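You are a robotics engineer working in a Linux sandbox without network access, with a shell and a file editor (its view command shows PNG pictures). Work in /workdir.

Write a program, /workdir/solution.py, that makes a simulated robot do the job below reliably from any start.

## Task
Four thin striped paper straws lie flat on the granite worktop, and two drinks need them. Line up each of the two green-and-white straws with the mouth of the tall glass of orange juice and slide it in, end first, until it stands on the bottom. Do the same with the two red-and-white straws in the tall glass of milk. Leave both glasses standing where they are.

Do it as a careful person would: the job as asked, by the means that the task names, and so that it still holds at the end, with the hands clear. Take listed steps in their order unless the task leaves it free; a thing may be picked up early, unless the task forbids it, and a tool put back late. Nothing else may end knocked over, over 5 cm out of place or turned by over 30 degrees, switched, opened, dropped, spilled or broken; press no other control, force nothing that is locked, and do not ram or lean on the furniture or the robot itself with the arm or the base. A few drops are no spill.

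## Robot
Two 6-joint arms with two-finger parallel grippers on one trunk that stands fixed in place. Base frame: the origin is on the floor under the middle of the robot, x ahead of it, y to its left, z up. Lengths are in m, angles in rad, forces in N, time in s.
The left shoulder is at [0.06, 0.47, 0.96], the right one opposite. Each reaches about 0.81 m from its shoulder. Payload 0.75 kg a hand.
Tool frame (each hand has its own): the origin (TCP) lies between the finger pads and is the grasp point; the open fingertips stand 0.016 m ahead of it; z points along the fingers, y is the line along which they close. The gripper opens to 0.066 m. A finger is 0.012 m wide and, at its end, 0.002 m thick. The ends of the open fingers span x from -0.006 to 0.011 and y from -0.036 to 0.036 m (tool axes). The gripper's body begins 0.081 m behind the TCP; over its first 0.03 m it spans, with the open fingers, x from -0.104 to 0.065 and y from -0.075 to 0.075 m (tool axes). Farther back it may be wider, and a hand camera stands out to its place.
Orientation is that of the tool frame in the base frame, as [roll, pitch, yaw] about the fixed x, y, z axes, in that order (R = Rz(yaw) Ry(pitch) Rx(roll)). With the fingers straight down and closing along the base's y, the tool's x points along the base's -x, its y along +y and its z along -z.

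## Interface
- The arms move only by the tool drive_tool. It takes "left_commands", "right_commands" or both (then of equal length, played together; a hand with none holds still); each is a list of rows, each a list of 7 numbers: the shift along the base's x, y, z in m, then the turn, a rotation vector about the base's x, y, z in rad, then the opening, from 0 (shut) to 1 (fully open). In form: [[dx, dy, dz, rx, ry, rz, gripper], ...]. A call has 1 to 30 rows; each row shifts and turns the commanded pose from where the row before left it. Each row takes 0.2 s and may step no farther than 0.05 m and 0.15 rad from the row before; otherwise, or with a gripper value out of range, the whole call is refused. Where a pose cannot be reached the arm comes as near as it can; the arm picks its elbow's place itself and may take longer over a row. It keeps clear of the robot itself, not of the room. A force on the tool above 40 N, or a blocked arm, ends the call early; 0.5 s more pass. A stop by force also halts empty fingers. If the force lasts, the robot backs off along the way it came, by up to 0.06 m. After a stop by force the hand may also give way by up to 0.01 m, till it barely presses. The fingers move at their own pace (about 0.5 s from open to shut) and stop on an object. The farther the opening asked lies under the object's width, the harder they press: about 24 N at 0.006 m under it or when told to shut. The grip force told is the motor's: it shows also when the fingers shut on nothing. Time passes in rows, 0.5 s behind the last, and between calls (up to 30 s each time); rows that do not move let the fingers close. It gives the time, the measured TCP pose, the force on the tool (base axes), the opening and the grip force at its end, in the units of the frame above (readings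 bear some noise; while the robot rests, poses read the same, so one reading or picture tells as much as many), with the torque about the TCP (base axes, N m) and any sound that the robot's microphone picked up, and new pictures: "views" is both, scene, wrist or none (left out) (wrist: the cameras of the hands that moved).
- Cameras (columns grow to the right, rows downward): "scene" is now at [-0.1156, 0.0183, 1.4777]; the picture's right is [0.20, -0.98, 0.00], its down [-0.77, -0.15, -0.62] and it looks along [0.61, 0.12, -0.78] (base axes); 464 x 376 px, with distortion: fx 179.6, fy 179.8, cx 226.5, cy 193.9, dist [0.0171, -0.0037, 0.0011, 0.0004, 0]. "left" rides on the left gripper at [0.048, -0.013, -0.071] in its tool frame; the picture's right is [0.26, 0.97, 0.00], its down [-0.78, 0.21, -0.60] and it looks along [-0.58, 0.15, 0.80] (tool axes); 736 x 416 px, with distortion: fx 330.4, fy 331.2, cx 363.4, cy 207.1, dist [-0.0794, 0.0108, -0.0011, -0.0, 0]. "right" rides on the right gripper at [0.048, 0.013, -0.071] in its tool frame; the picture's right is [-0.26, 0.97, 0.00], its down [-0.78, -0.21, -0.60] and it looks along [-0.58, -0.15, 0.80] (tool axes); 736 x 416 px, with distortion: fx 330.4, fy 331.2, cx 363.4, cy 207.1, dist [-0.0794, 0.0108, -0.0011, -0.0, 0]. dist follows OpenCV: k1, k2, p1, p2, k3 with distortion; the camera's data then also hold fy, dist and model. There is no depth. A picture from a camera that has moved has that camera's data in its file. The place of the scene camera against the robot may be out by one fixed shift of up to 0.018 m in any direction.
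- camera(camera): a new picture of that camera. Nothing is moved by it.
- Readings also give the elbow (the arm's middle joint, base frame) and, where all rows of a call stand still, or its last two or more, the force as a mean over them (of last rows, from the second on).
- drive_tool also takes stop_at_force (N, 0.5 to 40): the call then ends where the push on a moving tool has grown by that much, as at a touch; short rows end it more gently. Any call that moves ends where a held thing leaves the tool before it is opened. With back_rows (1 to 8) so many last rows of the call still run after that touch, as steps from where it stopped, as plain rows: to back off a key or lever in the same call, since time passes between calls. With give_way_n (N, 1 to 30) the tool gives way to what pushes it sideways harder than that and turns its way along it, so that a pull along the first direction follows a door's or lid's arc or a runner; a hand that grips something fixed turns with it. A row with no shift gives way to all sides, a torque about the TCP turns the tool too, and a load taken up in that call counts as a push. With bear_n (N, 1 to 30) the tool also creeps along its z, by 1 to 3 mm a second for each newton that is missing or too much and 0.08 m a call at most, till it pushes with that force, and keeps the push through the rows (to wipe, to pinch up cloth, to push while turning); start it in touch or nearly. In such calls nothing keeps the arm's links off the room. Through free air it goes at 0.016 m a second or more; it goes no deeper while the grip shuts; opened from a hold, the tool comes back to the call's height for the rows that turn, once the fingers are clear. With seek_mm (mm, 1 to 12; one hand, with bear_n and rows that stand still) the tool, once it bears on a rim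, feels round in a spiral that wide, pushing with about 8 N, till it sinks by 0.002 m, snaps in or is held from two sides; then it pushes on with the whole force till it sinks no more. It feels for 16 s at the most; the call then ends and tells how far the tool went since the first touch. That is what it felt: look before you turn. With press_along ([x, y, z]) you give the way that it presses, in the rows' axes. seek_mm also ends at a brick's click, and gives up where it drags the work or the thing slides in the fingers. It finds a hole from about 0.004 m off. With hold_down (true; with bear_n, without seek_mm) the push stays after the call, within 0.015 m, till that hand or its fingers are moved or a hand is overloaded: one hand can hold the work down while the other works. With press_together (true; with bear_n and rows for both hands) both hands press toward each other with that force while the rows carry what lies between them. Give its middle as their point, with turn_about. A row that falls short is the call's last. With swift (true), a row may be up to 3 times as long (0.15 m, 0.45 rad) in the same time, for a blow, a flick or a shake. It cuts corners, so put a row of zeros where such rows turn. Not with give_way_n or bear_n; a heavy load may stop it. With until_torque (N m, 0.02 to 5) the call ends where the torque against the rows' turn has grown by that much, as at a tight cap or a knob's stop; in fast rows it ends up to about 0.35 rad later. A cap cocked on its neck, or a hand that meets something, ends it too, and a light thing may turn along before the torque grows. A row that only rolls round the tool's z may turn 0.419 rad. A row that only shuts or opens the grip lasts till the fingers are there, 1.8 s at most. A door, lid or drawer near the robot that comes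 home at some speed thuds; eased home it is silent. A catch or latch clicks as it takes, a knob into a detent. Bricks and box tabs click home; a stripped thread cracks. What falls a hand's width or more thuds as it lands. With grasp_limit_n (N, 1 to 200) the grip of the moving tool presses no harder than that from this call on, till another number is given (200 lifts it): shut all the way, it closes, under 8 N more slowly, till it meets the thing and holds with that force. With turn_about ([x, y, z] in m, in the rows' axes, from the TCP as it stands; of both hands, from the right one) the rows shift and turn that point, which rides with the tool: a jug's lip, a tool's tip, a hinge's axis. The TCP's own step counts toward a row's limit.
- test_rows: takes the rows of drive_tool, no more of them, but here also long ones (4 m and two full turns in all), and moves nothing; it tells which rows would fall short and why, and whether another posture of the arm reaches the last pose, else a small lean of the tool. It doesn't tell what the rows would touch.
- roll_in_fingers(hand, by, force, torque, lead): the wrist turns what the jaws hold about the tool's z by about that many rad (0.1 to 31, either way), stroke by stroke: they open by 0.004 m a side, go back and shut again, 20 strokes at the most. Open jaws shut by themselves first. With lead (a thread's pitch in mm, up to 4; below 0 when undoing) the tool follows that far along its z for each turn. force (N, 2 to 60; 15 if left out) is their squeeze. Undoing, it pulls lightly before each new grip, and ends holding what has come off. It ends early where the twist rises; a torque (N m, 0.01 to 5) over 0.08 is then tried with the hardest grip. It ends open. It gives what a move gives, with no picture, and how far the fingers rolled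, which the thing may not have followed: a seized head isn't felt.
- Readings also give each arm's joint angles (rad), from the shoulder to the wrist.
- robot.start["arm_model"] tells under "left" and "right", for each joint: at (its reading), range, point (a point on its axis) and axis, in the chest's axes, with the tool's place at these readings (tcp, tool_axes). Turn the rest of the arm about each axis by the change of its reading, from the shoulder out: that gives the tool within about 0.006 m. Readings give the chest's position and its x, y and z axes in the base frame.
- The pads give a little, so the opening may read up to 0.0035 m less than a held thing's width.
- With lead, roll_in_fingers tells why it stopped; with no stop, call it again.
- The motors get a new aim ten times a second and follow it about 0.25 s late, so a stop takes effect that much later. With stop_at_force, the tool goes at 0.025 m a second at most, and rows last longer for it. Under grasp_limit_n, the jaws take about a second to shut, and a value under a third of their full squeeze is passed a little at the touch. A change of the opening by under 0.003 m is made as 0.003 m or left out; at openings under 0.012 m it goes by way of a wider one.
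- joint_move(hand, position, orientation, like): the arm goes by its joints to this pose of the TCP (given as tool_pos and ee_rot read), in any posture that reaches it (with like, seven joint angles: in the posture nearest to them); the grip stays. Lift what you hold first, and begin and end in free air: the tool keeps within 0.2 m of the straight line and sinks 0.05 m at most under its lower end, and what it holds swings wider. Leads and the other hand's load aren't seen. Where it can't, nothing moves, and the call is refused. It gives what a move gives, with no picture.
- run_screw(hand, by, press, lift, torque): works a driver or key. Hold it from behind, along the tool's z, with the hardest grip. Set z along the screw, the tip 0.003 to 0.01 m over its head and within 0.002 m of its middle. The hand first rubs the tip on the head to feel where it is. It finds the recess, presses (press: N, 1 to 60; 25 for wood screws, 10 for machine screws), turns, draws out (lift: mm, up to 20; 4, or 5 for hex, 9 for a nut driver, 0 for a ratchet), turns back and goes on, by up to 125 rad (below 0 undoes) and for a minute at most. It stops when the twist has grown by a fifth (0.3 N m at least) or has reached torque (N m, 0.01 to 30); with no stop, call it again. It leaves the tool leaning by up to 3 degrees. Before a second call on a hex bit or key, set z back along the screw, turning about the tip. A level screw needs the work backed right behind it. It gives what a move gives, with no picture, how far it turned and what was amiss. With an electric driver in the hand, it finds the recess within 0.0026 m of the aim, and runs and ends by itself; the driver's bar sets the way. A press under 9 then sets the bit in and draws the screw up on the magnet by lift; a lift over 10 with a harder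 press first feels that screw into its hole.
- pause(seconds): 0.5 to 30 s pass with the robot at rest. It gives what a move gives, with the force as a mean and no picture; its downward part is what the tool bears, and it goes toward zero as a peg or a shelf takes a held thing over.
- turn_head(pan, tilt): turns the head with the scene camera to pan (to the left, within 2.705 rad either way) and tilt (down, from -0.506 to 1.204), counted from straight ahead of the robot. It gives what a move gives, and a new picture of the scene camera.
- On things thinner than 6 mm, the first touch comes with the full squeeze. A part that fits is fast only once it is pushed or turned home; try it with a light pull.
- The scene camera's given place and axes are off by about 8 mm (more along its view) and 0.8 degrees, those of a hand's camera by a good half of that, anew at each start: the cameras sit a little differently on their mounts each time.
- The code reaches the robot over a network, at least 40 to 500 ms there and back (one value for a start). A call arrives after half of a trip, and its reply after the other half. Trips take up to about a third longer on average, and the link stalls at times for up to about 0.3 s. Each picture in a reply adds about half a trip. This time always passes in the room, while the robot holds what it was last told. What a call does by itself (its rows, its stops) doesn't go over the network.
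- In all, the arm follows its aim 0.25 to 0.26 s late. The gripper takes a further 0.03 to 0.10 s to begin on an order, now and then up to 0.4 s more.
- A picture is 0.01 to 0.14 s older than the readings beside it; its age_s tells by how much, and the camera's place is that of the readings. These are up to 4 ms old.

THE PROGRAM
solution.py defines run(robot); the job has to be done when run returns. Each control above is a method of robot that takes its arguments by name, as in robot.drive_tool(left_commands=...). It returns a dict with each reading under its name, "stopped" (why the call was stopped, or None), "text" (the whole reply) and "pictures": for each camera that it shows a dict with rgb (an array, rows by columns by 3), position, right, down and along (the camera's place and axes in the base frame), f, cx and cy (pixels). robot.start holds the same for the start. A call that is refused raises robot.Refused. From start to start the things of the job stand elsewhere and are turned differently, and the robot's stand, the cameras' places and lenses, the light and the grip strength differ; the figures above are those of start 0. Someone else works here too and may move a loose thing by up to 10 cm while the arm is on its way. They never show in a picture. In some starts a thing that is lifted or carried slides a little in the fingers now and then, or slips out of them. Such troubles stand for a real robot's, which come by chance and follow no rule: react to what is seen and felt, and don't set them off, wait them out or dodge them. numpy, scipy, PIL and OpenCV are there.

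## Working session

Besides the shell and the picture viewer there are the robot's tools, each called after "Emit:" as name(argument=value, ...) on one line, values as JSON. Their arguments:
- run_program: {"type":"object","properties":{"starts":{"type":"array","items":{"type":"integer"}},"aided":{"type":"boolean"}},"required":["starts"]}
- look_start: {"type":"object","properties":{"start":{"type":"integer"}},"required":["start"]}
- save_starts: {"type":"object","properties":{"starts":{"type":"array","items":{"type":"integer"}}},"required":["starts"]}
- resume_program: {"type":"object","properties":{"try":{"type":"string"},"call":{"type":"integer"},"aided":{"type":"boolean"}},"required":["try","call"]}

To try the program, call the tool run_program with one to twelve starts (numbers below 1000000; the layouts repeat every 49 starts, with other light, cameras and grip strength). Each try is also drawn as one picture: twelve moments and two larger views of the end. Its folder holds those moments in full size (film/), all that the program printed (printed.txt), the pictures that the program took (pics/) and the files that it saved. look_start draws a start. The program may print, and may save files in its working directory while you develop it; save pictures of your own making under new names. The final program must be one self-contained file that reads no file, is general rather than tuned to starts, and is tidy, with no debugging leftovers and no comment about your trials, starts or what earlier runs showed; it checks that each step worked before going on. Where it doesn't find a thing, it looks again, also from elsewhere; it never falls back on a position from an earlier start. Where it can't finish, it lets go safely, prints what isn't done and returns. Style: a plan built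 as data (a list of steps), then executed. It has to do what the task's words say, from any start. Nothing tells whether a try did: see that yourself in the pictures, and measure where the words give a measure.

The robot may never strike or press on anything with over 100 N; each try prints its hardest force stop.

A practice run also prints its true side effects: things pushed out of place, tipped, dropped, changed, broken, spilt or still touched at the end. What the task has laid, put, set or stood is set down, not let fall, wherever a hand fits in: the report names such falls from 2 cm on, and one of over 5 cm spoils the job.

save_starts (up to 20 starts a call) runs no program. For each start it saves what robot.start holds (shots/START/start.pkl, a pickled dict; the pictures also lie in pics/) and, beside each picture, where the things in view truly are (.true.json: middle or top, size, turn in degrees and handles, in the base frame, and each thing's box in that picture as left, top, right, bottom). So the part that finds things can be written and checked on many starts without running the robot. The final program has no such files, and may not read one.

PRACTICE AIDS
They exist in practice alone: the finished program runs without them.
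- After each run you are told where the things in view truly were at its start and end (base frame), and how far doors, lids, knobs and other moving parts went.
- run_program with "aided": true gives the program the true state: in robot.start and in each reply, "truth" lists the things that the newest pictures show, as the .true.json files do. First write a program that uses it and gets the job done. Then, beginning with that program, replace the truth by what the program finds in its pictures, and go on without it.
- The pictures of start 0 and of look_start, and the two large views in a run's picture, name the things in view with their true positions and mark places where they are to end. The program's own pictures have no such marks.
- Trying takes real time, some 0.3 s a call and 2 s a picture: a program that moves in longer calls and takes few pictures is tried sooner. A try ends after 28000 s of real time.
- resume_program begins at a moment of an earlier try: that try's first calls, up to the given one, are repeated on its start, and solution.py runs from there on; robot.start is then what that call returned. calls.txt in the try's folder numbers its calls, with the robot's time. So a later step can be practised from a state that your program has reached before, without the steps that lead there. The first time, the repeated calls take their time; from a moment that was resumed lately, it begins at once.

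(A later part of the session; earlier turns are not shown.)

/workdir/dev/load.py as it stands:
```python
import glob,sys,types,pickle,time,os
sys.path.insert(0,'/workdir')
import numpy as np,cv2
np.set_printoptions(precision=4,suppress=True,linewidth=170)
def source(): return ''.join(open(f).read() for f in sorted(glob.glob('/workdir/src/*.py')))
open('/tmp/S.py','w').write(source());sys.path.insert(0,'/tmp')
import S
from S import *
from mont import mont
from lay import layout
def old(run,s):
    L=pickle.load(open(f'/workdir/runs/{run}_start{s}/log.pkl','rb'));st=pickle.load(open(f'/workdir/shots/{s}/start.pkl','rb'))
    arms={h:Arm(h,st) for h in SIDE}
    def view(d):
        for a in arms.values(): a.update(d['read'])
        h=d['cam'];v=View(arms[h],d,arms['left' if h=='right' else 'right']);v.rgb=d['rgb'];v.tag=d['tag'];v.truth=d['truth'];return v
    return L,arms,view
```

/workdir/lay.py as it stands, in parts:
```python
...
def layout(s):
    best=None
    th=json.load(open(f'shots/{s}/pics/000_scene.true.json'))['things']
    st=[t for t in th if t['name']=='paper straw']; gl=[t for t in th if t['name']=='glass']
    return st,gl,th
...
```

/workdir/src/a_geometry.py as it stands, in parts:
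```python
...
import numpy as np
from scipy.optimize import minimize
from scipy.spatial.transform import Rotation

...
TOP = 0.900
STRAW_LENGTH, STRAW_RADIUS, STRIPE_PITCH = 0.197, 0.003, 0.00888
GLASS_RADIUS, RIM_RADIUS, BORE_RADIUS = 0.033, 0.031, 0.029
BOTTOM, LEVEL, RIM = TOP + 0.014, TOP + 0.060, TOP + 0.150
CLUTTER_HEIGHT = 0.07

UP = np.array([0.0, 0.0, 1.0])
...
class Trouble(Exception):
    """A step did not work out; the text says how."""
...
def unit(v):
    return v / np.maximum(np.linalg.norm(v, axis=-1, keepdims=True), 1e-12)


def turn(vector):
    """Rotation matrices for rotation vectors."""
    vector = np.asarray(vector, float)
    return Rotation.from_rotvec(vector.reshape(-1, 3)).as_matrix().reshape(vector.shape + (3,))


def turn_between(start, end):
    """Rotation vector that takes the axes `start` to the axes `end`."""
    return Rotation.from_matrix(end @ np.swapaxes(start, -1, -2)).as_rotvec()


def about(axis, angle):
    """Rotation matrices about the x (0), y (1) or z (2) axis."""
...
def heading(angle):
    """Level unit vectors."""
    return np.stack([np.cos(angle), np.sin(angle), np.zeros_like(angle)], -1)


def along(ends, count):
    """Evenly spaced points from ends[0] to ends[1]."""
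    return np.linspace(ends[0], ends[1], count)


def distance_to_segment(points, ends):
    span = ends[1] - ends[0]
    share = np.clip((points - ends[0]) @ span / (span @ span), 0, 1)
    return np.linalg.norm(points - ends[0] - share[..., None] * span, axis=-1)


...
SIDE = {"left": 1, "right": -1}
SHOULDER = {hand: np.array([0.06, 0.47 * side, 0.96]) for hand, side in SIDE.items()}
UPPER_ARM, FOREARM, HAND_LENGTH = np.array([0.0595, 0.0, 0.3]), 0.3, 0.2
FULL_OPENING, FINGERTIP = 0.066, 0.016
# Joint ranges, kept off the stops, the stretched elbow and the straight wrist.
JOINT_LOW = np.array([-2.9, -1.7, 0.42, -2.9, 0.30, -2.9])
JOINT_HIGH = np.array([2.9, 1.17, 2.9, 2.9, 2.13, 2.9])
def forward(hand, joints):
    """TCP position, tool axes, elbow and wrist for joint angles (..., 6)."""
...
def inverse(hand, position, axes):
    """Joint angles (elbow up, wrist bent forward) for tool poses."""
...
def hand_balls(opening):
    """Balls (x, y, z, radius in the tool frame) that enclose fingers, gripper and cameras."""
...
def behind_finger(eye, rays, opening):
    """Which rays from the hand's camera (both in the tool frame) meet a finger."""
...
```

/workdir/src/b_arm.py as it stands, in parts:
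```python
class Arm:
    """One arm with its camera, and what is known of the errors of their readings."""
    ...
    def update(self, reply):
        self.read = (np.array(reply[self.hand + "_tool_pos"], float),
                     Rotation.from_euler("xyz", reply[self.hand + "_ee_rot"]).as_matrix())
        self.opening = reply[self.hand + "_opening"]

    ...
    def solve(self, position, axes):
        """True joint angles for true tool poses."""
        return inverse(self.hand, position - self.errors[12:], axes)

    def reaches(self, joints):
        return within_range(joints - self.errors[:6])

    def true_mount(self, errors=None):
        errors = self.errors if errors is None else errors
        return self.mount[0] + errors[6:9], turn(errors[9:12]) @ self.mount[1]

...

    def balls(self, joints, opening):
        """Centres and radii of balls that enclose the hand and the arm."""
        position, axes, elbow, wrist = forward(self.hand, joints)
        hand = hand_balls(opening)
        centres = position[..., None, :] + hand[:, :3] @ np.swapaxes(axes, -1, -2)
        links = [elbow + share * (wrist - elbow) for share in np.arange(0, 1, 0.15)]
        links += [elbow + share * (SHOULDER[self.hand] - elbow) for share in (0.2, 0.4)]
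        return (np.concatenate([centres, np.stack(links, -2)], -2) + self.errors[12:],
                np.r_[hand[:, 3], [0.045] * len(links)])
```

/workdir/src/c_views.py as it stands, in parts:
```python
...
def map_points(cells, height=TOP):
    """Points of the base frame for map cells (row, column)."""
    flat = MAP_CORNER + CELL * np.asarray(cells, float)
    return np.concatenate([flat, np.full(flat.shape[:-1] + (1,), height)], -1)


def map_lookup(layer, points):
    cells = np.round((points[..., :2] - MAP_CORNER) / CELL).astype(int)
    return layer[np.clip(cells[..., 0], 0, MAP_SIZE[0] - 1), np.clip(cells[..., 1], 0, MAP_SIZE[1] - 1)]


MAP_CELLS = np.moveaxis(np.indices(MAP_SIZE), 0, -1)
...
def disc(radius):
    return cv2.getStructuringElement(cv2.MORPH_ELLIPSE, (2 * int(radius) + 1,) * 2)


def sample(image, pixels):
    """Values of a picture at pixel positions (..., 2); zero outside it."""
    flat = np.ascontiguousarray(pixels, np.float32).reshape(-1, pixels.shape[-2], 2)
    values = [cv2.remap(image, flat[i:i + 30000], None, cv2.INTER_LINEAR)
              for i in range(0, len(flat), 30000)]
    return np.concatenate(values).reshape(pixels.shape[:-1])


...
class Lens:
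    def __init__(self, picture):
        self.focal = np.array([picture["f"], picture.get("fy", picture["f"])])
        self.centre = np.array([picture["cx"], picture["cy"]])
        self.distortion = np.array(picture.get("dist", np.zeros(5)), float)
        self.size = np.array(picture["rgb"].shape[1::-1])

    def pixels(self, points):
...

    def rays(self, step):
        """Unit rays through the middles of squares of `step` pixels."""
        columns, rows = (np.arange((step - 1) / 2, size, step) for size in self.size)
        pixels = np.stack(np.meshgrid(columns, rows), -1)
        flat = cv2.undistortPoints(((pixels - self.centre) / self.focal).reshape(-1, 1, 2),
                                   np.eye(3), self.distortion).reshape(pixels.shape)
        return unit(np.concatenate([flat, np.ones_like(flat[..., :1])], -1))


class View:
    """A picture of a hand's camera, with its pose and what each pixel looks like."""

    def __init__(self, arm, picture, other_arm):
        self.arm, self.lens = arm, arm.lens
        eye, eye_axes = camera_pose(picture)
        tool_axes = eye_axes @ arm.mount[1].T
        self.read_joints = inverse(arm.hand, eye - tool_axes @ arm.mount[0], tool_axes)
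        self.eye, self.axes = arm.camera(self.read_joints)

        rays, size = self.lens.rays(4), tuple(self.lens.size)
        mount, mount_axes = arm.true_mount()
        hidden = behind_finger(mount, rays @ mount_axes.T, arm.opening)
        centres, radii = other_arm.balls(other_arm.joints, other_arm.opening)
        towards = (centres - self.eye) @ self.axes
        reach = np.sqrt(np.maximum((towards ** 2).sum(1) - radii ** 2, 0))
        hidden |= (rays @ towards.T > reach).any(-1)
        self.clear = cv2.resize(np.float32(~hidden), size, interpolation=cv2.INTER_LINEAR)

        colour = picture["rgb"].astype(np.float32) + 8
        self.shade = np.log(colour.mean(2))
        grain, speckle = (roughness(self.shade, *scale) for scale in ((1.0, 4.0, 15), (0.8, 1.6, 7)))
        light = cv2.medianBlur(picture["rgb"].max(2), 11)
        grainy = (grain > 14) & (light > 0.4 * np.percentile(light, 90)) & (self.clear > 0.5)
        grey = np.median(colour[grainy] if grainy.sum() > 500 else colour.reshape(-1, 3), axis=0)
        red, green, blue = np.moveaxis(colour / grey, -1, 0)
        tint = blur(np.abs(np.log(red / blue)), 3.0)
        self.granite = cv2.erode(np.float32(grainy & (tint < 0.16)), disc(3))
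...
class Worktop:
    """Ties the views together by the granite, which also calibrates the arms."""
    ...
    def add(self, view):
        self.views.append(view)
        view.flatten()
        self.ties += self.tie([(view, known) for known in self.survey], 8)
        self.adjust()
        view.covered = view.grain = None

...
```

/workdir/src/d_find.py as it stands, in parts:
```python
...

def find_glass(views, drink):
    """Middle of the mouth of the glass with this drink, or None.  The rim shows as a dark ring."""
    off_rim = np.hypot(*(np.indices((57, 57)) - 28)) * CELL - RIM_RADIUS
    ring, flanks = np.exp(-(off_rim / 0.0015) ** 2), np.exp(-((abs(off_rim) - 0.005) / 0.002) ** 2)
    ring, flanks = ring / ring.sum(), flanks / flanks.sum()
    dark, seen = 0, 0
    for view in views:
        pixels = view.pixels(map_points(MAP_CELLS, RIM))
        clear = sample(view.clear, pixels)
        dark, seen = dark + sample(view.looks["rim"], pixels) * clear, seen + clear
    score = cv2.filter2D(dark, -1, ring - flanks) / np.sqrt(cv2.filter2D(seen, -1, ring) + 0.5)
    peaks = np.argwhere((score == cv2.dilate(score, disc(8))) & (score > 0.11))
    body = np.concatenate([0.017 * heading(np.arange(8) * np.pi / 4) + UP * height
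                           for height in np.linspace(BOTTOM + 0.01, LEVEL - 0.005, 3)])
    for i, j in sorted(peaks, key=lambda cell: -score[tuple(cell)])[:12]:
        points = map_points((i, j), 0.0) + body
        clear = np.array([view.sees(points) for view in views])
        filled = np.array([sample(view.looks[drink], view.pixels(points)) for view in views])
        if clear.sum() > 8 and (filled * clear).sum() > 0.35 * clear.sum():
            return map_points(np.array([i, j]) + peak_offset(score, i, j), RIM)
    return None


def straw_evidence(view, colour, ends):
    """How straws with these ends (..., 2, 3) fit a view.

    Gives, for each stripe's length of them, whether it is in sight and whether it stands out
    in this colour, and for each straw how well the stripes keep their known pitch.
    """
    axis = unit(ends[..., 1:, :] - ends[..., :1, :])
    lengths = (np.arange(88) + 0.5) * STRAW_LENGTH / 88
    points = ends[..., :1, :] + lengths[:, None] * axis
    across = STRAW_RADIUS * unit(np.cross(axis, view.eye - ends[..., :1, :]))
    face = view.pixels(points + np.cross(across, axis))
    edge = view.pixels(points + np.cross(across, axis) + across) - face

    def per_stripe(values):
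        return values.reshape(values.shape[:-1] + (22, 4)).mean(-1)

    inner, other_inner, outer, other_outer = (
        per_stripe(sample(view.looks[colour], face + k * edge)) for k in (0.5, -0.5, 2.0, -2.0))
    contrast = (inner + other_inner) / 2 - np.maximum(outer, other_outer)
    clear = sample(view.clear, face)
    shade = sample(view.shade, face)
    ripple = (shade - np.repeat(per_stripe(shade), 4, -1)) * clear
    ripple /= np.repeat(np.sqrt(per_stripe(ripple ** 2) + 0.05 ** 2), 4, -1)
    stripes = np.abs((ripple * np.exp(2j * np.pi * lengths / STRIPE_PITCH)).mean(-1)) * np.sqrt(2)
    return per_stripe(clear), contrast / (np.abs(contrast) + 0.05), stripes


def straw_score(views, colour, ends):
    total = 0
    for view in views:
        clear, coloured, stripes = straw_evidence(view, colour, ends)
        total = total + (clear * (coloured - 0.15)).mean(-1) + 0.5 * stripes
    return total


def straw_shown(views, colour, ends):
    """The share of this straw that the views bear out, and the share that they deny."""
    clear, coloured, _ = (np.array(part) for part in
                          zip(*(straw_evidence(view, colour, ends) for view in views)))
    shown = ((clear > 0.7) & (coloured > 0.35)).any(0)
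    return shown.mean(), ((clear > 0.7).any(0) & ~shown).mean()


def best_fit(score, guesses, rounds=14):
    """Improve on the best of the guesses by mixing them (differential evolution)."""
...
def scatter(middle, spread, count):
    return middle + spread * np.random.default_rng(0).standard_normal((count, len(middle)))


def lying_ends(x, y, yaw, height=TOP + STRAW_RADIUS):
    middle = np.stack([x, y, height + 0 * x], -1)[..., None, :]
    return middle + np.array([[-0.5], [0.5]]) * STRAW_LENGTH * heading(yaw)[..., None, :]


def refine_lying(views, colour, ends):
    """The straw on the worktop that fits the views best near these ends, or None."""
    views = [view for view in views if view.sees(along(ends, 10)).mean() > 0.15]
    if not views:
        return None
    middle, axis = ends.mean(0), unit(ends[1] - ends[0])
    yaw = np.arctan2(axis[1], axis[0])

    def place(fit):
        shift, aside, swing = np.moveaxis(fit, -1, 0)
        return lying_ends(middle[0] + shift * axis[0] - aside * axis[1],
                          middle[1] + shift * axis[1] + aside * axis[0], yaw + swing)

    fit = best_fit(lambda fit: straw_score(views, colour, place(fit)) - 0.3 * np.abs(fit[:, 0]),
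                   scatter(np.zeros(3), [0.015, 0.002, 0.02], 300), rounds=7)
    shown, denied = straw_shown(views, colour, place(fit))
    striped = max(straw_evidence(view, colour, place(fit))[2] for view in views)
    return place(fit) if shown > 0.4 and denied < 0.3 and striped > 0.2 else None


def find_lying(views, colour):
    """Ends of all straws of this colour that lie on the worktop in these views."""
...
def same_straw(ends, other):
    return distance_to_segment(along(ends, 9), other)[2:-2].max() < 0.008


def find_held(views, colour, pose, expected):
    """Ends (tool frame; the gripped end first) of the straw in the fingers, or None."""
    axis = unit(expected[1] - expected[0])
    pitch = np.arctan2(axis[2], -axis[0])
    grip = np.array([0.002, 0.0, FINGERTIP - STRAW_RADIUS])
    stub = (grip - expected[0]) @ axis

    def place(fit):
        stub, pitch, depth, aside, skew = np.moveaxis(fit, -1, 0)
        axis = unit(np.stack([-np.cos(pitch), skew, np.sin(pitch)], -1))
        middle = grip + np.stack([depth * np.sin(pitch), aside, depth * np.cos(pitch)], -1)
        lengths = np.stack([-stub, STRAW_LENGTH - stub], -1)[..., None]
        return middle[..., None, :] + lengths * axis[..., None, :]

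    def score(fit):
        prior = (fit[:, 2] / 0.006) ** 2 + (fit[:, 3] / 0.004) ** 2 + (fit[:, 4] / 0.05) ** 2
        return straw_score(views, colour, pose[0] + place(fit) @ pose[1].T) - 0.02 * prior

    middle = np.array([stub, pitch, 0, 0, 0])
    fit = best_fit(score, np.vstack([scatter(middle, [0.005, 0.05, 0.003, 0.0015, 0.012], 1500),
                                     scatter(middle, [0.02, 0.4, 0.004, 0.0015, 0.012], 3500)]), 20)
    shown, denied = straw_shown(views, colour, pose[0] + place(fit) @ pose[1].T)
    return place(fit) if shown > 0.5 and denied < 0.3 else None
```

```bash
cd /workdir; python - <<'EOF'
s=open('src/b_arm.py').read()
s=s.replace('''    def balls(self, joints, opening):''','''    def finger_mask(self, opening):
        """Which of the lens's coarse rays the fingers hide."""
        eye, eye_axes = self.true_mount()
        return behind_finger(eye, self.lens.rays @ eye_axes.T, opening)

    def balls(self, joints, opening):''')
open('src/b_arm.py','w').write(s)
s=open('src/c_views.py').read()
old=s[s.index("\n    def rays(self, step):"):s.index("\n\nclass View:")]
s=s.replace(old,"")
s=s.replace('''        self.size = np.array(picture["rgb"].shape[1::-1])
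''','''        self.size = picture["rgb"].shape[1::-1]
        # A coarse grid of unit rays, one for each square of 4 x 4 pixels.
        pixels = np.stack(np.meshgrid(*(np.arange(1.5, size, 4) for size in self.size)), -1)
        flat = cv2.undistortPoints(((pixels - self.centre) / self.focal).reshape(-1, 1, 2),
                                   np.eye(3), self.distortion).reshape(pixels.shape)
        self.rays = unit(np.concatenate([flat, np.ones_like(flat[..., :1])], -1))
''')
old=s[s.index("        rays, size = self.lens.rays(4)"):s.index("        colour = picture")]
s=s.replace(old,'''        centres, radii = other_arm.balls(other_arm.joints, other_arm.opening)
        towards = (centres - self.eye) @ self.axes
        tangent = np.sqrt(np.maximum((towards ** 2).sum(1) - radii ** 2, 0))
        hidden = arm.finger_mask(arm.opening) | (self.lens.rays @ towards.T > tangent).any(-1)
        self.clear = cv2.resize(np.float32(~hidden), self.lens.size, interpolation=cv2.INTER_LINEAR)

''')
open('src/c_views.py','w').write(s)
s=open('src/d_find.py').read()
s=s.replace('''def find_glass(views, drink):''','''def find_glass(views, drink, near=None):''')
s=s.replace('''    peaks = np.argwhere((score''','''    if near is not None:
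        score[np.linalg.norm(map_points(MAP_CELLS, RIM) - near, axis=-1) > 0.13] = 0
    peaks = np.argwhere((score''')
s=s.replace("def straw_evidence(view, colour, ends):","def straw_evidence(view, colour, ends, above=0.0):")
s=s.replace("    clear = sample(view.clear, face)\n","    clear = sample(view.clear, face) * (points[..., 2] > above)\n")
s=s.replace("def straw_score(views, colour, ends):","def straw_score(views, colour, ends, above=0.0):").replace("clear, coloured, stripes = straw_evidence(view, colour, ends)","clear, coloured, stripes = straw_evidence(view, colour, ends, above)")
s=s.replace("def straw_shown(views, colour, ends):","def straw_shown(views, colour, ends, above=0.0):").replace("zip(*(straw_evidence(view, colour, ends) for","zip(*(straw_evidence(view, colour, ends, above) for")
s=s.replace("striped > 0.2","striped > 0.25")
s=s.replace('''    grip = np.array([0.002, 0.0, FINGERTIP - STRAW_RADIUS])
    stub = (grip - expected[0]) @ axis''','''    stub = (GRIP - expected[0]) @ axis''').replace("middle = grip + np","middle = GRIP + np")
s+='''

def find_standing(views, colour, mouth):
    """Ends (the foot first) of the straws of this colour, up to two, that are in the glass."""
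    above, straws = LEVEL + 0.01, []

    def place(fit):
        foot = mouth + np.concatenate([fit[..., :2], BOTTOM - RIM + fit[..., 4:]], -1)
        crossing = mouth + np.concatenate([fit[..., 2:4], 0 * fit[..., 4:]], -1)
        return np.stack([foot, foot + STRAW_LENGTH * unit(crossing - foot)], -2)

    def score(fit):
        ends = place(fit)
        radii = np.stack([np.hypot(fit[:, 0], fit[:, 1]), np.hypot(fit[:, 2], fit[:, 3])])
        amiss = np.maximum(radii - BORE_RADIUS, 0).sum(0) + np.maximum(-0.005 - fit[:, 4], 0)
        for known in straws:
            apart = distance_to_segment(along(np.swapaxes(ends, 0, 1), 7)[2:], known)
            amiss = amiss + 3 * np.maximum(0.006 - apart, 0).mean(0)
        return straw_score(views, colour, ends, above) - 40 * amiss

    random = np.random.default_rng(2)
    feet = BORE_RADIUS * np.sqrt(random.uniform(size=(4000, 1))) * heading(random.uniform(0, 7, 4000))
    leans = random.uniform(0.022, BORE_RADIUS, (4000, 1)) * heading(random.uniform(0, 7, 4000))
    guesses = np.c_[feet[:, :2], leans[:, :2], random.exponential(0.008, 4000)]
    for _ in range(2):
        ends = place(best_fit(score, guesses, 20))
        shown, denied = straw_shown(views, colour, ends, above)
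        if shown < 0.35 or denied > 0.4 * shown:
            break
        straws.append(ends)
    return straws
'''
open('src/d_find.py','w').write(s)
s=open('src/a_geometry.py').read()
s=s.replace("FULL_OPENING, FINGERTIP = 0.066, 0.016\n","FULL_OPENING, FINGERTIP = 0.066, 0.016\nGRIP = np.array([0.002, 0.0, FINGERTIP - STRAW_RADIUS])  # a pinched straw passes through here\n")
s=s.replace("from scipy.optimize import minimize\n","")
open('src/a_geometry.py','w').write(s)
EOF
cat > src/e_plan.py <<'EOF'


# ---------------------------------------------------------------- choosing the moves

PINCH_OPENING, RELEASE_OPENING, PINCH_FORCE = 0.026, 0.018, 8
HOVER, ENTRY_HEIGHT = 0.06, 0.03


def shortfall(value, wanted):
    """Cost that is zero from `wanted` upward and one at zero."""
    return (np.maximum(wanted - value, 0) / wanted) ** 2


def frame(first, second):
    """Axes whose first is `first` and whose second is as near to `second` as can be."""
    third = unit(np.cross(first, second))
    return np.stack(np.broadcast_arrays(first, np.cross(third, first), third), -1)


def holding_pose(load, far_end, axis, pointing):
    """Tool pose that puts the held straw's free end at `far_end`, its gripped end toward `axis`."""
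    axes = frame(axis, pointing) @ frame(unit(load[0] - load[1]), UP).T
    return far_end - axes @ load[1], axes


@dataclass
class Grasp:
    arm: Arm
    straw: np.ndarray
    pose: tuple
    load: np.ndarray
    cost: float


@dataclass
class Insertion:
    """The way of the straw's foot from over the mouth to the bottom, and how it leans."""
    feet: np.ndarray
    leans: np.ndarray
    pointing: np.ndarray
    cost: float = 0.0

    def pose(self, load, share):
        foot, lean = (ends[0] + share * (ends[1] - ends[0]) for ends in (self.feet, self.leans))
        return holding_pose(load, foot, unit(lean), self.pointing)

    def retreat(self, load):
        position, axes = self.pose(load, 1.0)
        return position + 0.06 * UP - 0.04 * self.pointing, axes


class Scene:
    """Where the things are, and which moves fit between them."""

    def __init__(self, arms):
        self.arms = arms
        self.worktop = None
        self.glasses = {}
        self.lying = {colour: [] for colour in DRINKS}
        self.standing = {drink: [] for drink in DRINKS.values()}

    def other(self, arm):
        return next(other for other in self.arms if other is not arm)

    def gaps(self, arm, joints, opening, load=None, other_poses=()):
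        """Clearance of the arm from known things, from the other arm, from clutter and from the top."""
        centres, radii = arm.balls(joints, opening)
        hand = len(hand_balls(opening))
        if load is not None:
            position, axes = arm.pose(joints)
            straw = position[..., None, :] + along(load, 9) @ np.swapaxes(axes, -1, -2)
            centres, radii = np.concatenate([straw, centres], -2), np.r_[[0.005] * 9, radii]
            hand += 9
        height = centres[..., 2]
        things = np.ones(height.shape) if self.glasses else height - RIM
        for mouth in self.glasses.values():
            aside = np.linalg.norm(centres[..., :2] - mouth[:2], axis=-1) - GLASS_RADIUS
            things = np.minimum(things, np.hypot(np.maximum(aside, 0), np.maximum(height - RIM, 0)))
        for straw in itertools.chain(*self.standing.values()):
            things = np.minimum(things, distance_to_segment(centres, straw) - STRAW_RADIUS)

        robot = np.ones(height.shape)
        robot[..., :hand] = np.hypot(np.maximum(centres[..., :hand, 0] - 0.13, 0),
                                     np.maximum(height[..., :hand] - 1.05, 0))
        other = self.other(arm)
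        for other_joints in [other.joints, *other_poses]:
            tip, axes, elbow, wrist = forward(other.hand, other_joints)
            body = tip - 0.1 * axes[:, 2]
            for ends, radius in (((elbow, wrist), 0.05), ((wrist, tip), 0.05),
                                 ((body - 0.05 * axes[:, 0], body + 0.001 * axes[:, 0]), 0.085)):
                robot = np.minimum(robot, distance_to_segment(centres, ends) - radius)

        room = map_lookup(self.worktop.room, centres) if self.worktop else 0
        clutter = np.hypot(room, np.maximum(height - TOP - CLUTTER_HEIGHT, 0))
        return [(gap - radii).min(-1) for gap in (things, robot, clutter, height - TOP)]

    @staticmethod
    def strain(arm, joints):
        """Cost of joints near their limits; prohibitive beyond them."""
        read = joints - arm.errors[:6]
        margin = np.minimum(read - JOINT_LOW, JOINT_HIGH - read)
        near = shortfall(margin, np.array([0.2, 0.05, 0.3, 0.2, 0.15, 0.15])).sum(-1)
        return np.minimum(near, 20) + 100 * (margin.min(-1) < 0)

    def route(self, arm, goal):
        """Joint angles to pass on the way to the goal, ending with it."""
        start, opening = arm.joints, max(arm.opening, arm.asked_opening)
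        shares = np.linspace(0, 1, 37)
        blend = np.maximum(1 - np.abs(3 * shares[:, None] - np.arange(4)), 0)
        straight = along([start, goal], 4)

        def nodes(detour):
            return straight + np.pad(detour.reshape(-1, 2, 6), ((0, 0), (1, 1), (0, 0)))

        def clearance(joints):
            things, robot, clutter, top = self.gaps(arm, joints, opening, arm.load)
            return np.minimum(np.minimum(things, robot - 0.01), top), clutter

        def score(detour):
            joints = blend @ nodes(detour)
            firm, clutter = clearance(joints)
            steps = np.linalg.norm(np.diff(joints, axis=1) * [1, 1, 0.7, 0.3, 0.4, 0.2], axis=-1)
            risk = 30 * shortfall(firm, 0.05) + 6 * shortfall(clutter, 0.03)
            off_range = ~arm.reaches(nodes(detour)[:, 1:3]).all(-1)
            return -((steps * (1 + risk[:, 1:] + risk[:, :-1])).sum(-1) + 100 * off_range)

        detour = np.zeros(12)
        ends = clearance(np.array([start, goal]))[0]
        firm, clutter = clearance(blend @ straight)
        if firm.min() < min(0.05, ends.min() - 0.001) or clutter.min() < min(0.02, *clutter[[0, -1]]):
            spread = np.tile([0.2, 0.25, 0.2, 0.3, 0.3, 0.5], 2)
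            detour = best_fit(score, np.vstack([detour, scatter(detour, spread, 200),
                                                scatter(detour, spread / 3, 100)]), 8)
        if clearance(blend @ nodes(detour)[0])[0].min() < min(0.012, ends.min() - 0.004):
            raise Trouble("there is no free way for the %s arm" % arm.hand)
        return nodes(detour)[0, 1:]

    def pinch_cost(self, arm, position, axes, straw):
        """Cost of lowering the open fingers to these poses and of raising them again."""
        joints = arm.solve(position + np.array([0, HOVER / 2, HOVER])[:, None, None] * UP, axes)
        things, robot, clutter, _ = self.gaps(arm, joints, PINCH_OPENING)
        cost = self.strain(arm, joints) + 8 * shortfall(things, 0.035) + 2 * shortfall(clutter, 0.02)
        cost = (cost + 100 * ((things < 0.008) | (robot < 0.01))).max(0)
        for other in itertools.chain(*self.lying.values()):
            if other is not straw:
                for aside in (-0.5, 0, 0.5):
                    finger = position + axes @ (GRIP + [0, aside * PINCH_OPENING, 0])
                    cost = cost + 10 * shortfall(distance_to_segment(finger, other), 0.018)
        return cost

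    def grasps(self, arm, straw, stubs=(0.02, 0.027)):
        """The ways to pinch a lying straw, `stubs` from an end, the cheapest first."""
        end, stub, pitch, roll = (grid.ravel() for grid in np.meshgrid(
            [0, 1], stubs, np.radians([0, -10, 10, -20, 20, -30, 30]),
            np.radians([0, -8, 8, -15, 15, -22, 22])))
        axis = unit(straw[1 - end] - straw[end])
        axes = frame(-axis, -UP) @ about(0, roll - np.pi / 2) @ about(1, -pitch)
        position = straw[end] + stub[:, None] * axis - axes @ GRIP
        cost = (self.pinch_cost(arm, position, axes, straw) + (pitch / 0.35) ** 2 + (roll / 0.2) ** 2
                + 0.5 * (stub != stubs[0]))
        return [Grasp(arm, straw, (position[i], axes[i]),
                      (straw[[end[i], 1 - end[i]]] - position[i]) @ axes[i], cost[i])
                for i in np.argsort(cost) if cost[i] < 100]

    def insertion(self, arm, load, drink):
        """The cheapest way to slide the held straw into the glass, or None."""
        mouth, others = self.glasses[drink], self.standing[drink]
        outward = np.arctan2(*(mouth - SHOULDER[arm.hand])[1::-1])
        shares = np.array([0, 0.18, 0.4, 0.6, 0.8, 1.0])[:, None, None]

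        def build(choice):
            pointing = heading(outward + choice[..., 0])
            entry, crossing, seat = (choice[..., i:i + 1] * pointing
                                     + choice[..., i + 1:i + 2] * np.cross(UP, pointing)
                                     for i in (2, 4, 6))
            first, last = UP - choice[..., 1:2] * pointing, UP + (crossing - seat) / (RIM - BOTTOM)
            feet = np.array([mouth + entry + ENTRY_HEIGHT * first, mouth + seat + (BOTTOM - RIM) * UP])
            return Insertion(feet, np.array([first, last]), pointing)

        def cost(choice):
            way = build(choice)
            position, axes = way.pose(load, shares)
            joints = arm.solve(np.concatenate([position, [way.retreat(load)[0]]]), axes[[*range(6), 5]])
            things, robot, clutter, _ = self.gaps(arm, joints, RELEASE_OPENING)
            total = (self.strain(arm, joints) + 8 * shortfall(things, 0.022) + shortfall(clutter, 0.02)
                     + 100 * ((things < 0.003) | (robot < 0.01))).max(0)
            total += 100 * (np.abs(np.diff(joints, axis=0)).max((0, 2)) > 0.8)
            foot, top = (position + axes @ end for end in load[::-1])
            to_rim = np.clip((RIM - foot[..., 2:]) / (top - foot)[..., 2:], 0, 1)
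            for point, weight in ((foot, 4), (foot + to_rim * (top - foot), 6)):
                wall = BORE_RADIUS - STRAW_RADIUS - np.linalg.norm((point - mouth)[1:, :, :2], axis=-1)
                total += (weight * shortfall(wall, 0.022) + 100 * (wall < 0.004)).max(0)
            for other in others:
                apart = distance_to_segment(along([foot, top], 25), other).min((0, 1)) - 2 * STRAW_RADIUS
                total += 8 * shortfall(apart, 0.014)
            # The first straw is to tip away from the hand, which leaves room for the second.
            away = choice[:, 4] - choice[:, 6]
            total += (0.3 if others else 1.5) * np.minimum(shortfall(away, 0.012), 2)
            change = np.linalg.norm(way.leans[1] - way.leans[0], axis=-1)
            return total + 0.2 * choice[:, 0] ** 2 + 2 * choice[:, 1] ** 2 + 3 * change ** 2

        choice = best_fit(lambda choice: -cost(choice),
                          scatter(np.r_[0, 0.1, np.zeros(6)], [0.8, 0.15] + [0.007] * 6, 700), 12)
        way = build(choice)
        way.cost = cost(choice[None])[0]
        return way if way.cost < 100 else None

    def best_grasp(self, straws, drink, arms):
        """The grasp of one of these straws from which it goes best into the glass, or None."""
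        best, lowest, known = None, 40.0, {}
        options = [grasp for arm in arms for straw in straws for grasp in self.grasps(arm, straw)
                   if np.linalg.norm(self.glasses[drink] - SHOULDER[arm.hand]) < 0.85]
        for grasp in sorted(options, key=lambda grasp: grasp.cost):
            if grasp.cost + 1 > lowest:
                break
            key = (grasp.arm, *np.round(grasp.load[1] / 0.004))
            if key not in known:
                way = self.insertion(grasp.arm, grasp.load, drink)
                known[key] = way.cost if way else np.inf
            if grasp.cost + known[key] < lowest:
                best, lowest = grasp, grasp.cost + known[key]
        return best

    def resting_place(self, arm, load, drink):
        """Tool pose that lays the held straw on bare granite, where it can be taken for the glass."""
        x, y, yaw = (grid.ravel() for grid in np.meshgrid(
            np.arange(0.33, 0.6, 0.035), np.arange(-0.35, 0.36, 0.035), np.arange(16) * np.pi / 8))
        ends = lying_ends(x, y, yaw)
        points = along(np.swapaxes(ends, 0, 1), 9)
        room = map_lookup(self.worktop.room, points).min(0)
        for other in itertools.chain(*self.lying.values()):
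            room = np.minimum(room, distance_to_segment(points, other).min(0))
        for mouth in self.glasses.values():
            room = np.minimum(room, np.linalg.norm((points - mouth)[..., :2], axis=-1).min(0) - 0.05)
        position, axes = holding_pose(load, ends[:, 1], -heading(yaw), -UP)
        cost = self.pinch_cost(arm, position, axes, None) + 20 * shortfall(room, 0.06) + 100 * (room < 0.01)
        taker = min(self.arms, key=lambda one: np.linalg.norm(self.glasses[drink] - SHOULDER[one.hand]))
        reach = np.linalg.norm((ends - SHOULDER[taker.hand])[..., :2], axis=-1).min(1)
        best = np.argmin(cost + 60 * np.maximum(np.abs(reach - 0.42) - 0.08, 0))
        if cost[best] >= 100:
            raise Trouble("there is no place to lay the straw down")
        return position[best], axes[best]

    def viewpoint(self, arm, points, other_poses=(), avoid=()):
        """Joint angles from which the arm's camera sees these points well, away from `avoid`."""
        middle, (eye, eye_axes) = points.mean(0), arm.true_mount()
        free = np.float32(~arm.finger_mask(FULL_OPENING))
        free = cv2.erode(free, disc(3), borderValue=0)
        other = self.other(arm)
        blockers, sizes = other.balls(other.joints, other.opening)
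        inward = np.arctan2(*(middle - SHOULDER[arm.hand])[1::-1])

        def build(choice):
            bearing, dip, distance, roll, tip = np.moveaxis(choice, -1, 0)
            sight = np.cos(dip)[..., None] * heading(inward + bearing) - np.sin(dip)[..., None] * UP
            camera = frame(sight, -UP)[..., [2, 1, 0]] * [-1, 1, 1] @ about(2, roll) @ about(0, tip)
            axes, place = camera @ eye_axes.T, middle - distance[..., None] * sight
            return arm.solve(place - axes @ eye, axes), place, camera

        def cost(choice):
            joints, place, camera = build(choice)
            sights = points - place[:, None]
            seen = sample(free, (arm.lens.pixels(sights @ camera) - 1.5) / 4)
            towards = blockers - place[:, None]
            ahead = np.clip(towards @ np.swapaxes(unit(sights), 1, 2), 0,
                            np.linalg.norm(sights, axis=-1)[:, None])
            seen *= ((towards ** 2).sum(-1)[..., None] - ahead ** 2 > sizes[:, None] ** 2).all(1)
            things, robot, clutter, top = self.gaps(arm, joints, FULL_OPENING, None, other_poses)
            total = 12 * (1 - seen.mean(-1)) + self.strain(arm, joints)
            for gap in (things, robot, clutter, top):
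                total += 8 * shortfall(gap, 0.07) + 100 * (gap < 0.03)
            for old in avoid:
                total += 6 * shortfall(np.linalg.norm(place - old, axis=-1), 0.2)
            total += 3 * shortfall(place[:, 2] - RIM, 0.2) + 0.05 * np.abs(joints - arm.joints).sum(-1)
            return total + ((choice[:, 2] - 0.32) / 0.12) ** 2 + ((choice[:, 1] - 0.7) / 0.6) ** 2

        guesses = scatter(np.array([0, 0.7, 0.36, 0, 0]), [0.7, 0.25, 0.07, 2.0, 0.2], 1000)
        choice = best_fit(lambda choice: -cost(choice), guesses, 10)
        if cost(choice[None])[0] >= 100:
            raise Trouble("the %s camera finds no place to look from" % arm.hand)
        return build(choice)[0]
EOF
cat > src/f_job.py <<'EOF'


# ---------------------------------------------------------------- doing the job

# Joint readings of the left arm; the right one mirrors them.
PARK = np.array([0.19, -0.52, 1.57, 0.0, 2.05, 0.19])
SURVEY = np.array([[-0.40, -0.37, 1.50, 0, 1.96, -0.35], [-0.82, 0.29, 0.81, 0, 1.89, 0.10],
                   [-0.74, 0.35, 0.65, 0, 1.74, -1.70], [-0.27, -0.17, 1.36, 0, 1.31, 2.70],
                   [-0.70, 0.39, 0.63, 0, 1.27, 2.40]])


def mirrored(joints, arm):
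    side = SIDE[arm.hand]
    return joints * [side, 1, 1, side, 1, side]


def glass_outline(mouth):
    ring = GLASS_RADIUS * heading(np.arange(6) * np.pi / 3)
    return np.concatenate([mouth + ring, mouth + ring[::2] + (BOTTOM + 0.02 - RIM) * UP])


class Job:
    """The steps of the plan, and the moves and looks that they are made of."""

    def __init__(self, robot):
        self.robot = robot
        self.arms = [Arm(hand, robot.start) for hand in SIDE]
        self.scene = Scene(self.arms)
        self.worker = self.arms[0]
        self.way = None

    # -- moves

    def send(self, arm, poses, opening=None):
        """Command these tool poses (as the arm reads them), one after the other."""
        arm.asked_opening = arm.asked_opening if opening is None else opening
        grip = min(arm.asked_opening / FULL_OPENING, 1.0)
        rows = []
        for position, axes in poses:
            shift, spin = position - arm.sent[0], turn_between(arm.sent[1], axes)
            count = int(max(np.linalg.norm(shift) / 0.04, np.linalg.norm(spin) / 0.13)) + 1
            rows += [[*map(float, np.r_[shift, spin] / count), float(grip)]] * count
            arm.sent = position, axes
        for first in range(0, len(rows), 30):
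            reply = self.robot.drive_tool(**{arm.hand + "_commands": rows[first:first + 30]},
                                          grasp_limit_n=PINCH_FORCE)
            for each in self.arms:
                each.update(reply)
            if reply["stopped"] or "out of reach" in reply["text"]:
                arm.sent = arm.read
                raise Trouble("the %s arm stopped: %s" % (arm.hand, reply["stopped"] or "out of reach"))

    def grip(self, arm, opening):
        self.send(arm, [arm.sent], opening)

    def sweep(self, arm, nodes, opening=None):
        """Move evenly through these joint readings."""
        poses, last = [], inverse(arm.hand, *arm.sent)
        for node in nodes:
            positions, axes, _, _ = forward(arm.hand, along([last, node], 41))
            length = np.linalg.norm(np.diff(positions, axis=0), axis=1).max() * 40
            angle = np.linalg.norm(turn_between(axes[:-1], axes[1:]), axis=1).max() * 40
            count = int(max(length / 0.039, angle / 0.128, np.abs(node - last).max() / 0.2)) + 1
            poses += zip(*forward(arm.hand, along([last, node], count + 1)[1:])[:2])
            last = node
        self.send(arm, poses, opening)

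    def travel(self, arm, joints, opening=None):
        """Go to these true joint angles by a free way."""
        arm.asked_opening = arm.asked_opening if opening is None else opening
        self.sweep(arm, self.scene.route(arm, joints) - arm.errors[:6])

    def park(self, arm):
        joints = mirrored(PARK, arm) + arm.errors[:6]
        if np.abs(arm.joints - joints).max() > 0.2:
            self.travel(arm, joints, FULL_OPENING)

    def nudge(self, arm, position, axes):
        """Move the command by what the tool lacks to this true pose, which makes up for its sag."""
        wanted = forward(arm.hand, arm.solve(position, axes) - arm.errors[:6])
        lead = np.clip(arm.sent[0] - arm.read[0], -0.03, 0.03)
        twist = np.clip(turn_between(arm.read[1], arm.sent[1]), -0.08, 0.08)
        self.send(arm, [(wanted[0] + lead, turn(twist) @ wanted[1])])

    def settle(self, arm, position, axes, tries=3):
        """Nudge until the fingertips, or the free end of a held straw, are where they belong."""
        point = GRIP if arm.load is None else arm.load[1]
        for _ in range(tries):
            now, now_axes = arm.pose()
            miss = position + axes @ point - now - now_axes @ point
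            if np.hypot(*miss[:2]) < 0.002 and abs(miss[2]) < 0.008:
                break
            self.nudge(arm, position, axes)

    def feel_down(self, arm, position, axes):
        """Lower the tool toward this pose until it bears on something, then take the load off."""
        free_lag = arm.read[0][2] - arm.sent[0][2]
        for _ in range(16):
            height = arm.pose()[0][2] - position[2]
            self.nudge(arm, position + (height - 0.004) * UP, axes)
            height = arm.pose()[0][2] - position[2]
            pressed = arm.read[0][2] - arm.sent[0][2] - free_lag
            if pressed > (0.003 if height < 0.004 else 0.009) or height < -0.01:
                self.send(arm, [(arm.sent[0] + (max(pressed, 0) + 0.001) * UP, arm.sent[1])])
                return height
            free_lag += min(pressed, 0)
        raise Trouble("the %s hand does not come down" % arm.hand)

    def lower_to_top(self, arm, position, axes):
        for height in (0.03, 0.011):
            self.settle(arm, position + height * UP, axes, 2)
        height = self.feel_down(arm, position, axes)
        if height > 0.008:
            raise Trouble("the fingers met something over the worktop")

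    def rise(self, arm, height):
        position, axes = arm.pose()
        self.nudge(arm, position + height * UP, axes)

    # -- looks

    def picture(self, arm):
        picture = self.robot.camera(camera=arm.hand)["pictures"][arm.hand]
        view = View(arm, picture, self.scene.other(arm))
        if self.scene.worktop:
            self.scene.worktop.add(view)
        return view

    def look_at(self, arm, points, other_poses=(), avoid=()):
        self.travel(arm, self.scene.viewpoint(arm, points, other_poses, avoid), FULL_OPENING)
        return self.picture(arm)

    def look_around(self, swing=0.0):
        """Pictures of the whole worktop from both hands; `swing` shifts the places they are taken from."""
        views = []
        for arm in self.arms:
            self.park(self.scene.other(arm))
            for joints in SURVEY + swing * np.array([1, -0.3, 0, 0, 0, -1]):
                self.travel(arm, mirrored(joints, arm) + arm.errors[:6], FULL_OPENING)
                views.append(self.picture(arm))
        return views

    def note_lying(self, views, colour):
        """Bring the list of lying straws up to date with these views."""
        straws = []
        for straw in self.scene.lying[colour]:
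            refined = refine_lying(views, colour, straw)
            if refined is not None or straw_shown(views, colour, straw)[1] < 0.25:
                straws.append(straw if refined is None else refined)
        self.scene.lying[colour] = straws + [
            straw for straw in find_lying(views, colour)
            if not any(same_straw(straw, known) for known in straws)]

    def note_glasses(self, views):
        for drink, mouth in self.scene.glasses.items():
            found = find_glass(views, drink, mouth)
            if found is not None:
                self.scene.glasses[drink] = found
                self.scene.standing[drink] = [ends + found - mouth for ends in self.scene.standing[drink]]

    def holds_straw(self, arm):
        return arm.asked_opening == 0 and 0.002 < arm.opening < 0.008

    def measure_load(self, views, colour):
        arm = self.worker
        load = find_held(views, colour, arm.pose(), arm.load) if self.holds_straw(arm) else None
        if load is None:
            raise Trouble("the straw is not in the fingers")
        arm.load = load

    # -- steps

    def survey(self):
        for arm in self.arms:
            park = mirrored(PARK, arm)
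            self.sweep(arm, [np.r_[arm.joints[0], park[1:5], arm.joints[5]], park], FULL_OPENING)
        views = []
        for swing in (0.0, 0.2, -0.2):
            self.scene.worktop = None
            views += self.look_around(swing)
            self.scene.worktop = Worktop(self.arms, views)
            glasses = {drink: find_glass(views, drink) for drink in DRINKS.values()}
            self.scene.lying = {colour: find_lying(views, colour) for colour in DRINKS}
            if (all(mouth is not None for mouth in glasses.values())
                    and all(len(straws) >= 2 for straws in self.scene.lying.values())):
                break
        if any(mouth is None for mouth in glasses.values()):
            raise Trouble("a glass was not found")
        self.scene.glasses = glasses

    def pick_up(self, colour):
        if self.holds_straw(self.worker):
            return
        scene, drink = self.scene, DRINKS[colour]
        if not scene.lying[colour]:
            self.note_lying(self.look_around(), colour)
        if not scene.lying[colour]:
            raise Trouble("no %s straw was found" % colour)
        for arm in self.arms:
            self.park(arm)
        grasp = scene.best_grasp(scene.lying[colour], drink, self.arms)
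        if grasp is None:
            grasps = [grasp for arm in self.arms for straw in scene.lying[colour]
                      for grasp in scene.grasps(arm, straw, (0.03, 0.06, 0.09, 0.12))]
            if not grasps:
                raise Trouble("no %s straw is within reach" % colour)
            self.pinch(min(grasps, key=lambda grasp: grasp.cost), colour)
            self.lay_down(colour)
            return self.pick_up(colour)
        self.pinch(grasp, colour)

    def pinch(self, grasp, colour):
        arm = self.worker = grasp.arm
        position, axes = grasp.pose
        self.travel(arm, arm.solve(position + HOVER * UP, axes), PINCH_OPENING)
        self.settle(arm, position + HOVER * UP, axes, 1)
        view = self.picture(arm)
        straw = refine_lying([view], colour, grasp.straw)
        if straw is None or np.abs(straw - grasp.straw).max() > 0.012:
            self.note_lying([view], colour)
            raise Trouble("the straw is not where it was")
        axes = about(2, np.cross(unit(grasp.straw[1] - grasp.straw[0]), unit(straw[1] - straw[0]))[2]) @ axes
        nearer = np.linalg.norm(straw - position, axis=1).argmin()
        position = straw[nearer] - axes @ grasp.load[np.linalg.norm(grasp.load, axis=1).argmin()]
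        self.lower_to_top(arm, position, axes)
        self.send(arm, [arm.sent] * 5, 0.0)
        if not self.holds_straw(arm):
            raise Trouble("the fingers missed the straw")
        arm.load = grasp.load
        self.scene.lying[colour] = [each for each in self.scene.lying[colour] if each is not grasp.straw]
        self.rise(arm, HOVER + 0.01)
        self.measure_load([self.picture(arm)], colour)

    def lay_down(self, colour):
        arm = self.worker
        self.park(self.scene.other(arm))
        position, axes = self.scene.resting_place(arm, arm.load, DRINKS[colour])
        self.travel(arm, arm.solve(position + HOVER * UP, axes))
        self.lower_to_top(arm, position, axes)
        self.scene.lying[colour].append(position + arm.load @ axes.T)
        self.grip(arm, PINCH_OPENING)
        arm.load = None
        self.rise(arm, HOVER + 0.01)
        self.note_lying([self.picture(arm)], colour)

    def line_up(self, colour):
        arm, scene, drink = self.worker, self.scene, DRINKS[colour]
        watcher = scene.other(arm)
        self.way = scene.insertion(arm, arm.load, drink)
        if self.way is None:
            self.lay_down(colour)
            raise Trouble("the straw does not go in as it is held")
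        self.travel(arm, arm.solve(*self.way.pose(arm.load, 0.0)))
        self.settle(arm, *self.way.pose(arm.load, 0.0))
        position, axes = arm.pose()
        points = np.r_[glass_outline(scene.glasses[drink]), position + along(arm.load, 7)[2:] @ axes.T]
        ahead = [arm.solve(*self.way.pose(arm.load, 1.0)), arm.solve(*self.way.retreat(arm.load))]
        seen = self.look_at(watcher, points, ahead)
        mouth = find_glass([seen], drink, scene.glasses[drink])
        if mouth is None:
            raise Trouble("the glass of %s is not in sight" % drink)
        shift = mouth - scene.glasses[drink]
        self.note_glasses([seen])
        self.measure_load([seen, self.picture(arm)], colour)
        if np.linalg.norm(shift) > 0.01:
            raise Trouble("the glass of %s has moved" % drink)
        self.way.feet += shift
        self.settle(arm, *self.way.pose(arm.load, 0.0))

    def slide_in(self, colour):
        arm, way = self.worker, self.way
        for share in (0.1, 0.25, 0.45, 0.65, 0.82, 0.93):
            self.settle(arm, *way.pose(arm.load, share), 2)
        if abs(self.feel_down(arm, *way.pose(arm.load, 1.0))) > 0.012:
            raise Trouble("the straw stopped short of the bottom")

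    def let_go(self, colour):
        arm = self.worker
        retreat = self.way.retreat(arm.load)
        self.send(arm, [arm.sent] * 3, RELEASE_OPENING)
        arm.load = None
        self.nudge(arm, *retreat)
        self.grip(arm, FULL_OPENING)

    def check_standing(self, colour, count):
        drink = DRINKS[colour]
        views = [self.picture(arm) for arm in self.arms]
        self.scene.standing[drink] = find_standing(views, colour, self.scene.glasses[drink])
        if len(self.scene.standing[drink]) < count:
            raise Trouble("the straw is not seen in the glass")

    def withdraw(self):
        for arm in self.arms:
            self.park(arm)

    def recover(self):
        arm = self.worker
        if not self.holds_straw(arm):
            arm.load = None
            self.grip(arm, PINCH_OPENING)
        if arm.pose()[0][2] < TOP + HOVER:
            self.rise(arm, HOVER)


def build_plan():
    """The stages of the job: a name, and steps that are begun anew if one of them fails."""
    plan = [("survey the worktop", [("survey",)])]
    for colour, drink in DRINKS.items():
        for count in (1, 2):
            steps = [(action, colour) for action in ("pick_up", "line_up", "slide_in", "let_go")]
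            plan.append(("stand %s straw %d in the %s" % (colour, count, drink),
                         steps + [("check_standing", colour, count)]))
    return plan + [("take the hands clear", [("withdraw",)])]


def run(robot):
    job = Job(robot)
    for name, steps in build_plan():
        for _ in range(3):
            try:
                for action, *arguments in steps:
                    getattr(job, action)(*arguments)
                break
            except Trouble as trouble:
                print("%s: %s" % (name, trouble))
                job.recover()
        else:
            print("not done:", name)
            return
EOF
sed -i 's/^CLUTTER_HEIGHT = 0.07$/CLUTTER_HEIGHT = 0.07\nDRINKS = {"green": "juice", "red": "milk"}/' src/a_geometry.py
cat > dev/t11.py <<'EOF'
from load import *
def true_scene(s):
    st=pickle.load(open(f'/workdir/shots/{s}/start.pkl','rb'));arms=[Arm(h,st) for h in SIDE]
    for a in arms: a.read=a.sent=forward(a.hand,mirrored(PARK,a))[:2]
    sc=Scene(arms);ST,GL,_=layout(s)
    if len(GL)<2 or len(ST)<4: return None
    E=[np.array(t['centre'])+np.outer([-.0985,.0985],heading(np.radians(t['yaw']))) for t in ST]
    sc.lying={'green':E[:2],'red':E[2:]};sc.glasses={d:np.r_[g['top'][:2],RIM] for d,g in zip(('juice','milk'),GL)}
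    P=map_points(MAP_CELLS);sc.worktop=types.SimpleNamespace(room=np.maximum(np.minimum(P[...,0]-.27,.7-P[...,0]),0))
    return sc
if __name__=='__main__':
  for s in [int(a) for a in sys.argv[1:]] or range(49):
    sc=true_scene(s)
    if sc is None: continue
    out=f'{s:2d}';t=time.time()
    for c,d in DRINKS.items():
        for k in range(2):
            g=sc.best_grasp(sc.lying[c],d,sc.arms)
            if g is None: out+=' | NONE';sc.lying[c].pop();continue
            a=g.arm;w=sc.insertion(a,g.load,d);ax=unit(g.load[1]-g.load[0])
            out+=' | %s g%.1f p%3.0f r%3.0f i%.1f'%(a.hand[0],g.cost,np.degrees(np.arcsin(ax[2])),np.degrees(np.arcsin(g.pose[1][2,1])),w.cost)
            sc.lying[c]=[x for x in sc.lying[c] if x is not g.straw]
            try:
                def go(q):
                    r=sc.route(a,q);a.read=a.sent=forward(a.hand,q)[:2]
                a.asked_opening=a.opening=.026;go(a.solve(g.pose[0]+HOVER*UP,g.pose[1]));a.load=g.load;a.asked_opening=a.opening=.005;go(a.solve(*w.pose(g.load,0.)))
                p,R=a.pose();pts=np.r_[glass_outline(sc.glasses[d]),p+along(a.load,7)[2:]@R.T]
                o=sc.other(a);q=sc.viewpoint(o,pts,[a.solve(*w.pose(g.load,1.))]);e,ea=o.camera(q)
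                seen=sample(np.float32(~o.finger_mask(.066)),(o.lens.pixels((pts-e)@ea)[None]-1.5)/4).mean();out+=' v%.1f,%.2f'%(seen,np.linalg.norm(e-sc.glasses[d]));sc.route(o,q)
            except Trouble as e: out+=' '+str(e)
            a.load=None;a.read=a.sent=forward(a.hand,mirrored(PARK,a))[:2]
            l=unit(w.leans[1]*[1,1,0]);f=sc.glasses[d]-.026*l+(BOTTOM-RIM)*UP;sc.standing[d].append(np.array([f,f+.197*unit(sc.glasses[d]+.026*l-f)]))
    print(out,'%.0fs'%(time.time()-t),flush=True)
EOF
python dev/t11.py 0 1 8 21 27
```

```text
 0 | l g0.0 p  0 r -0 i0.1 v1.0,0.33 | l g0.7 p 10 r  8 i3.8 v1.0,0.33 | r g0.0 p  0 r -0 i0.1 v1.0,0.34 | r g1.1 p 10 r -0 i3.8 v1.0,0.33 9s
 1 | l g0.0 p  0 r -0 i0.1 v1.0,0.33 | l g5.9 p-10 r 22 i4.6 v1.0,0.34 | r g0.0 p  0 r -0 i0.1 v1.0,0.33 | r g0.5 p  0 r -8 i3.7 v1.0,0.33 10s
 8 | l g0.0 p  0 r -0 i0.1 v1.0,0.33 | l g0.0 p  0 r -0 i3.7 v1.0,0.33 | r g0.0 p  0 r -0 i0.1 v1.0,0.33 | r g4.6 p 10 r-22 i3.7 v1.0,0.33 9s
21 | r g3.5 p 10 r 15 i0.1 v1.0,0.34 | l g2.5 p  0 r-15 i8.8 v1.0,0.33 | r g0.0 p  0 r -0 i0.1 v1.0,0.33 | r g0.2 p 10 r -0 i3.6 v1.0,0.33 12s
27 | l g0.1 p  0 r -0 i0.1 v1.0,0.33 | l g4.0 p-10 r 22 i4.3 v1.0,0.33 | r g0.0 p  0 r -0 i0.1 v1.0,0.32 | r g2.2 p 10 r  8 i3.7 v1.0,0.33 8s
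```

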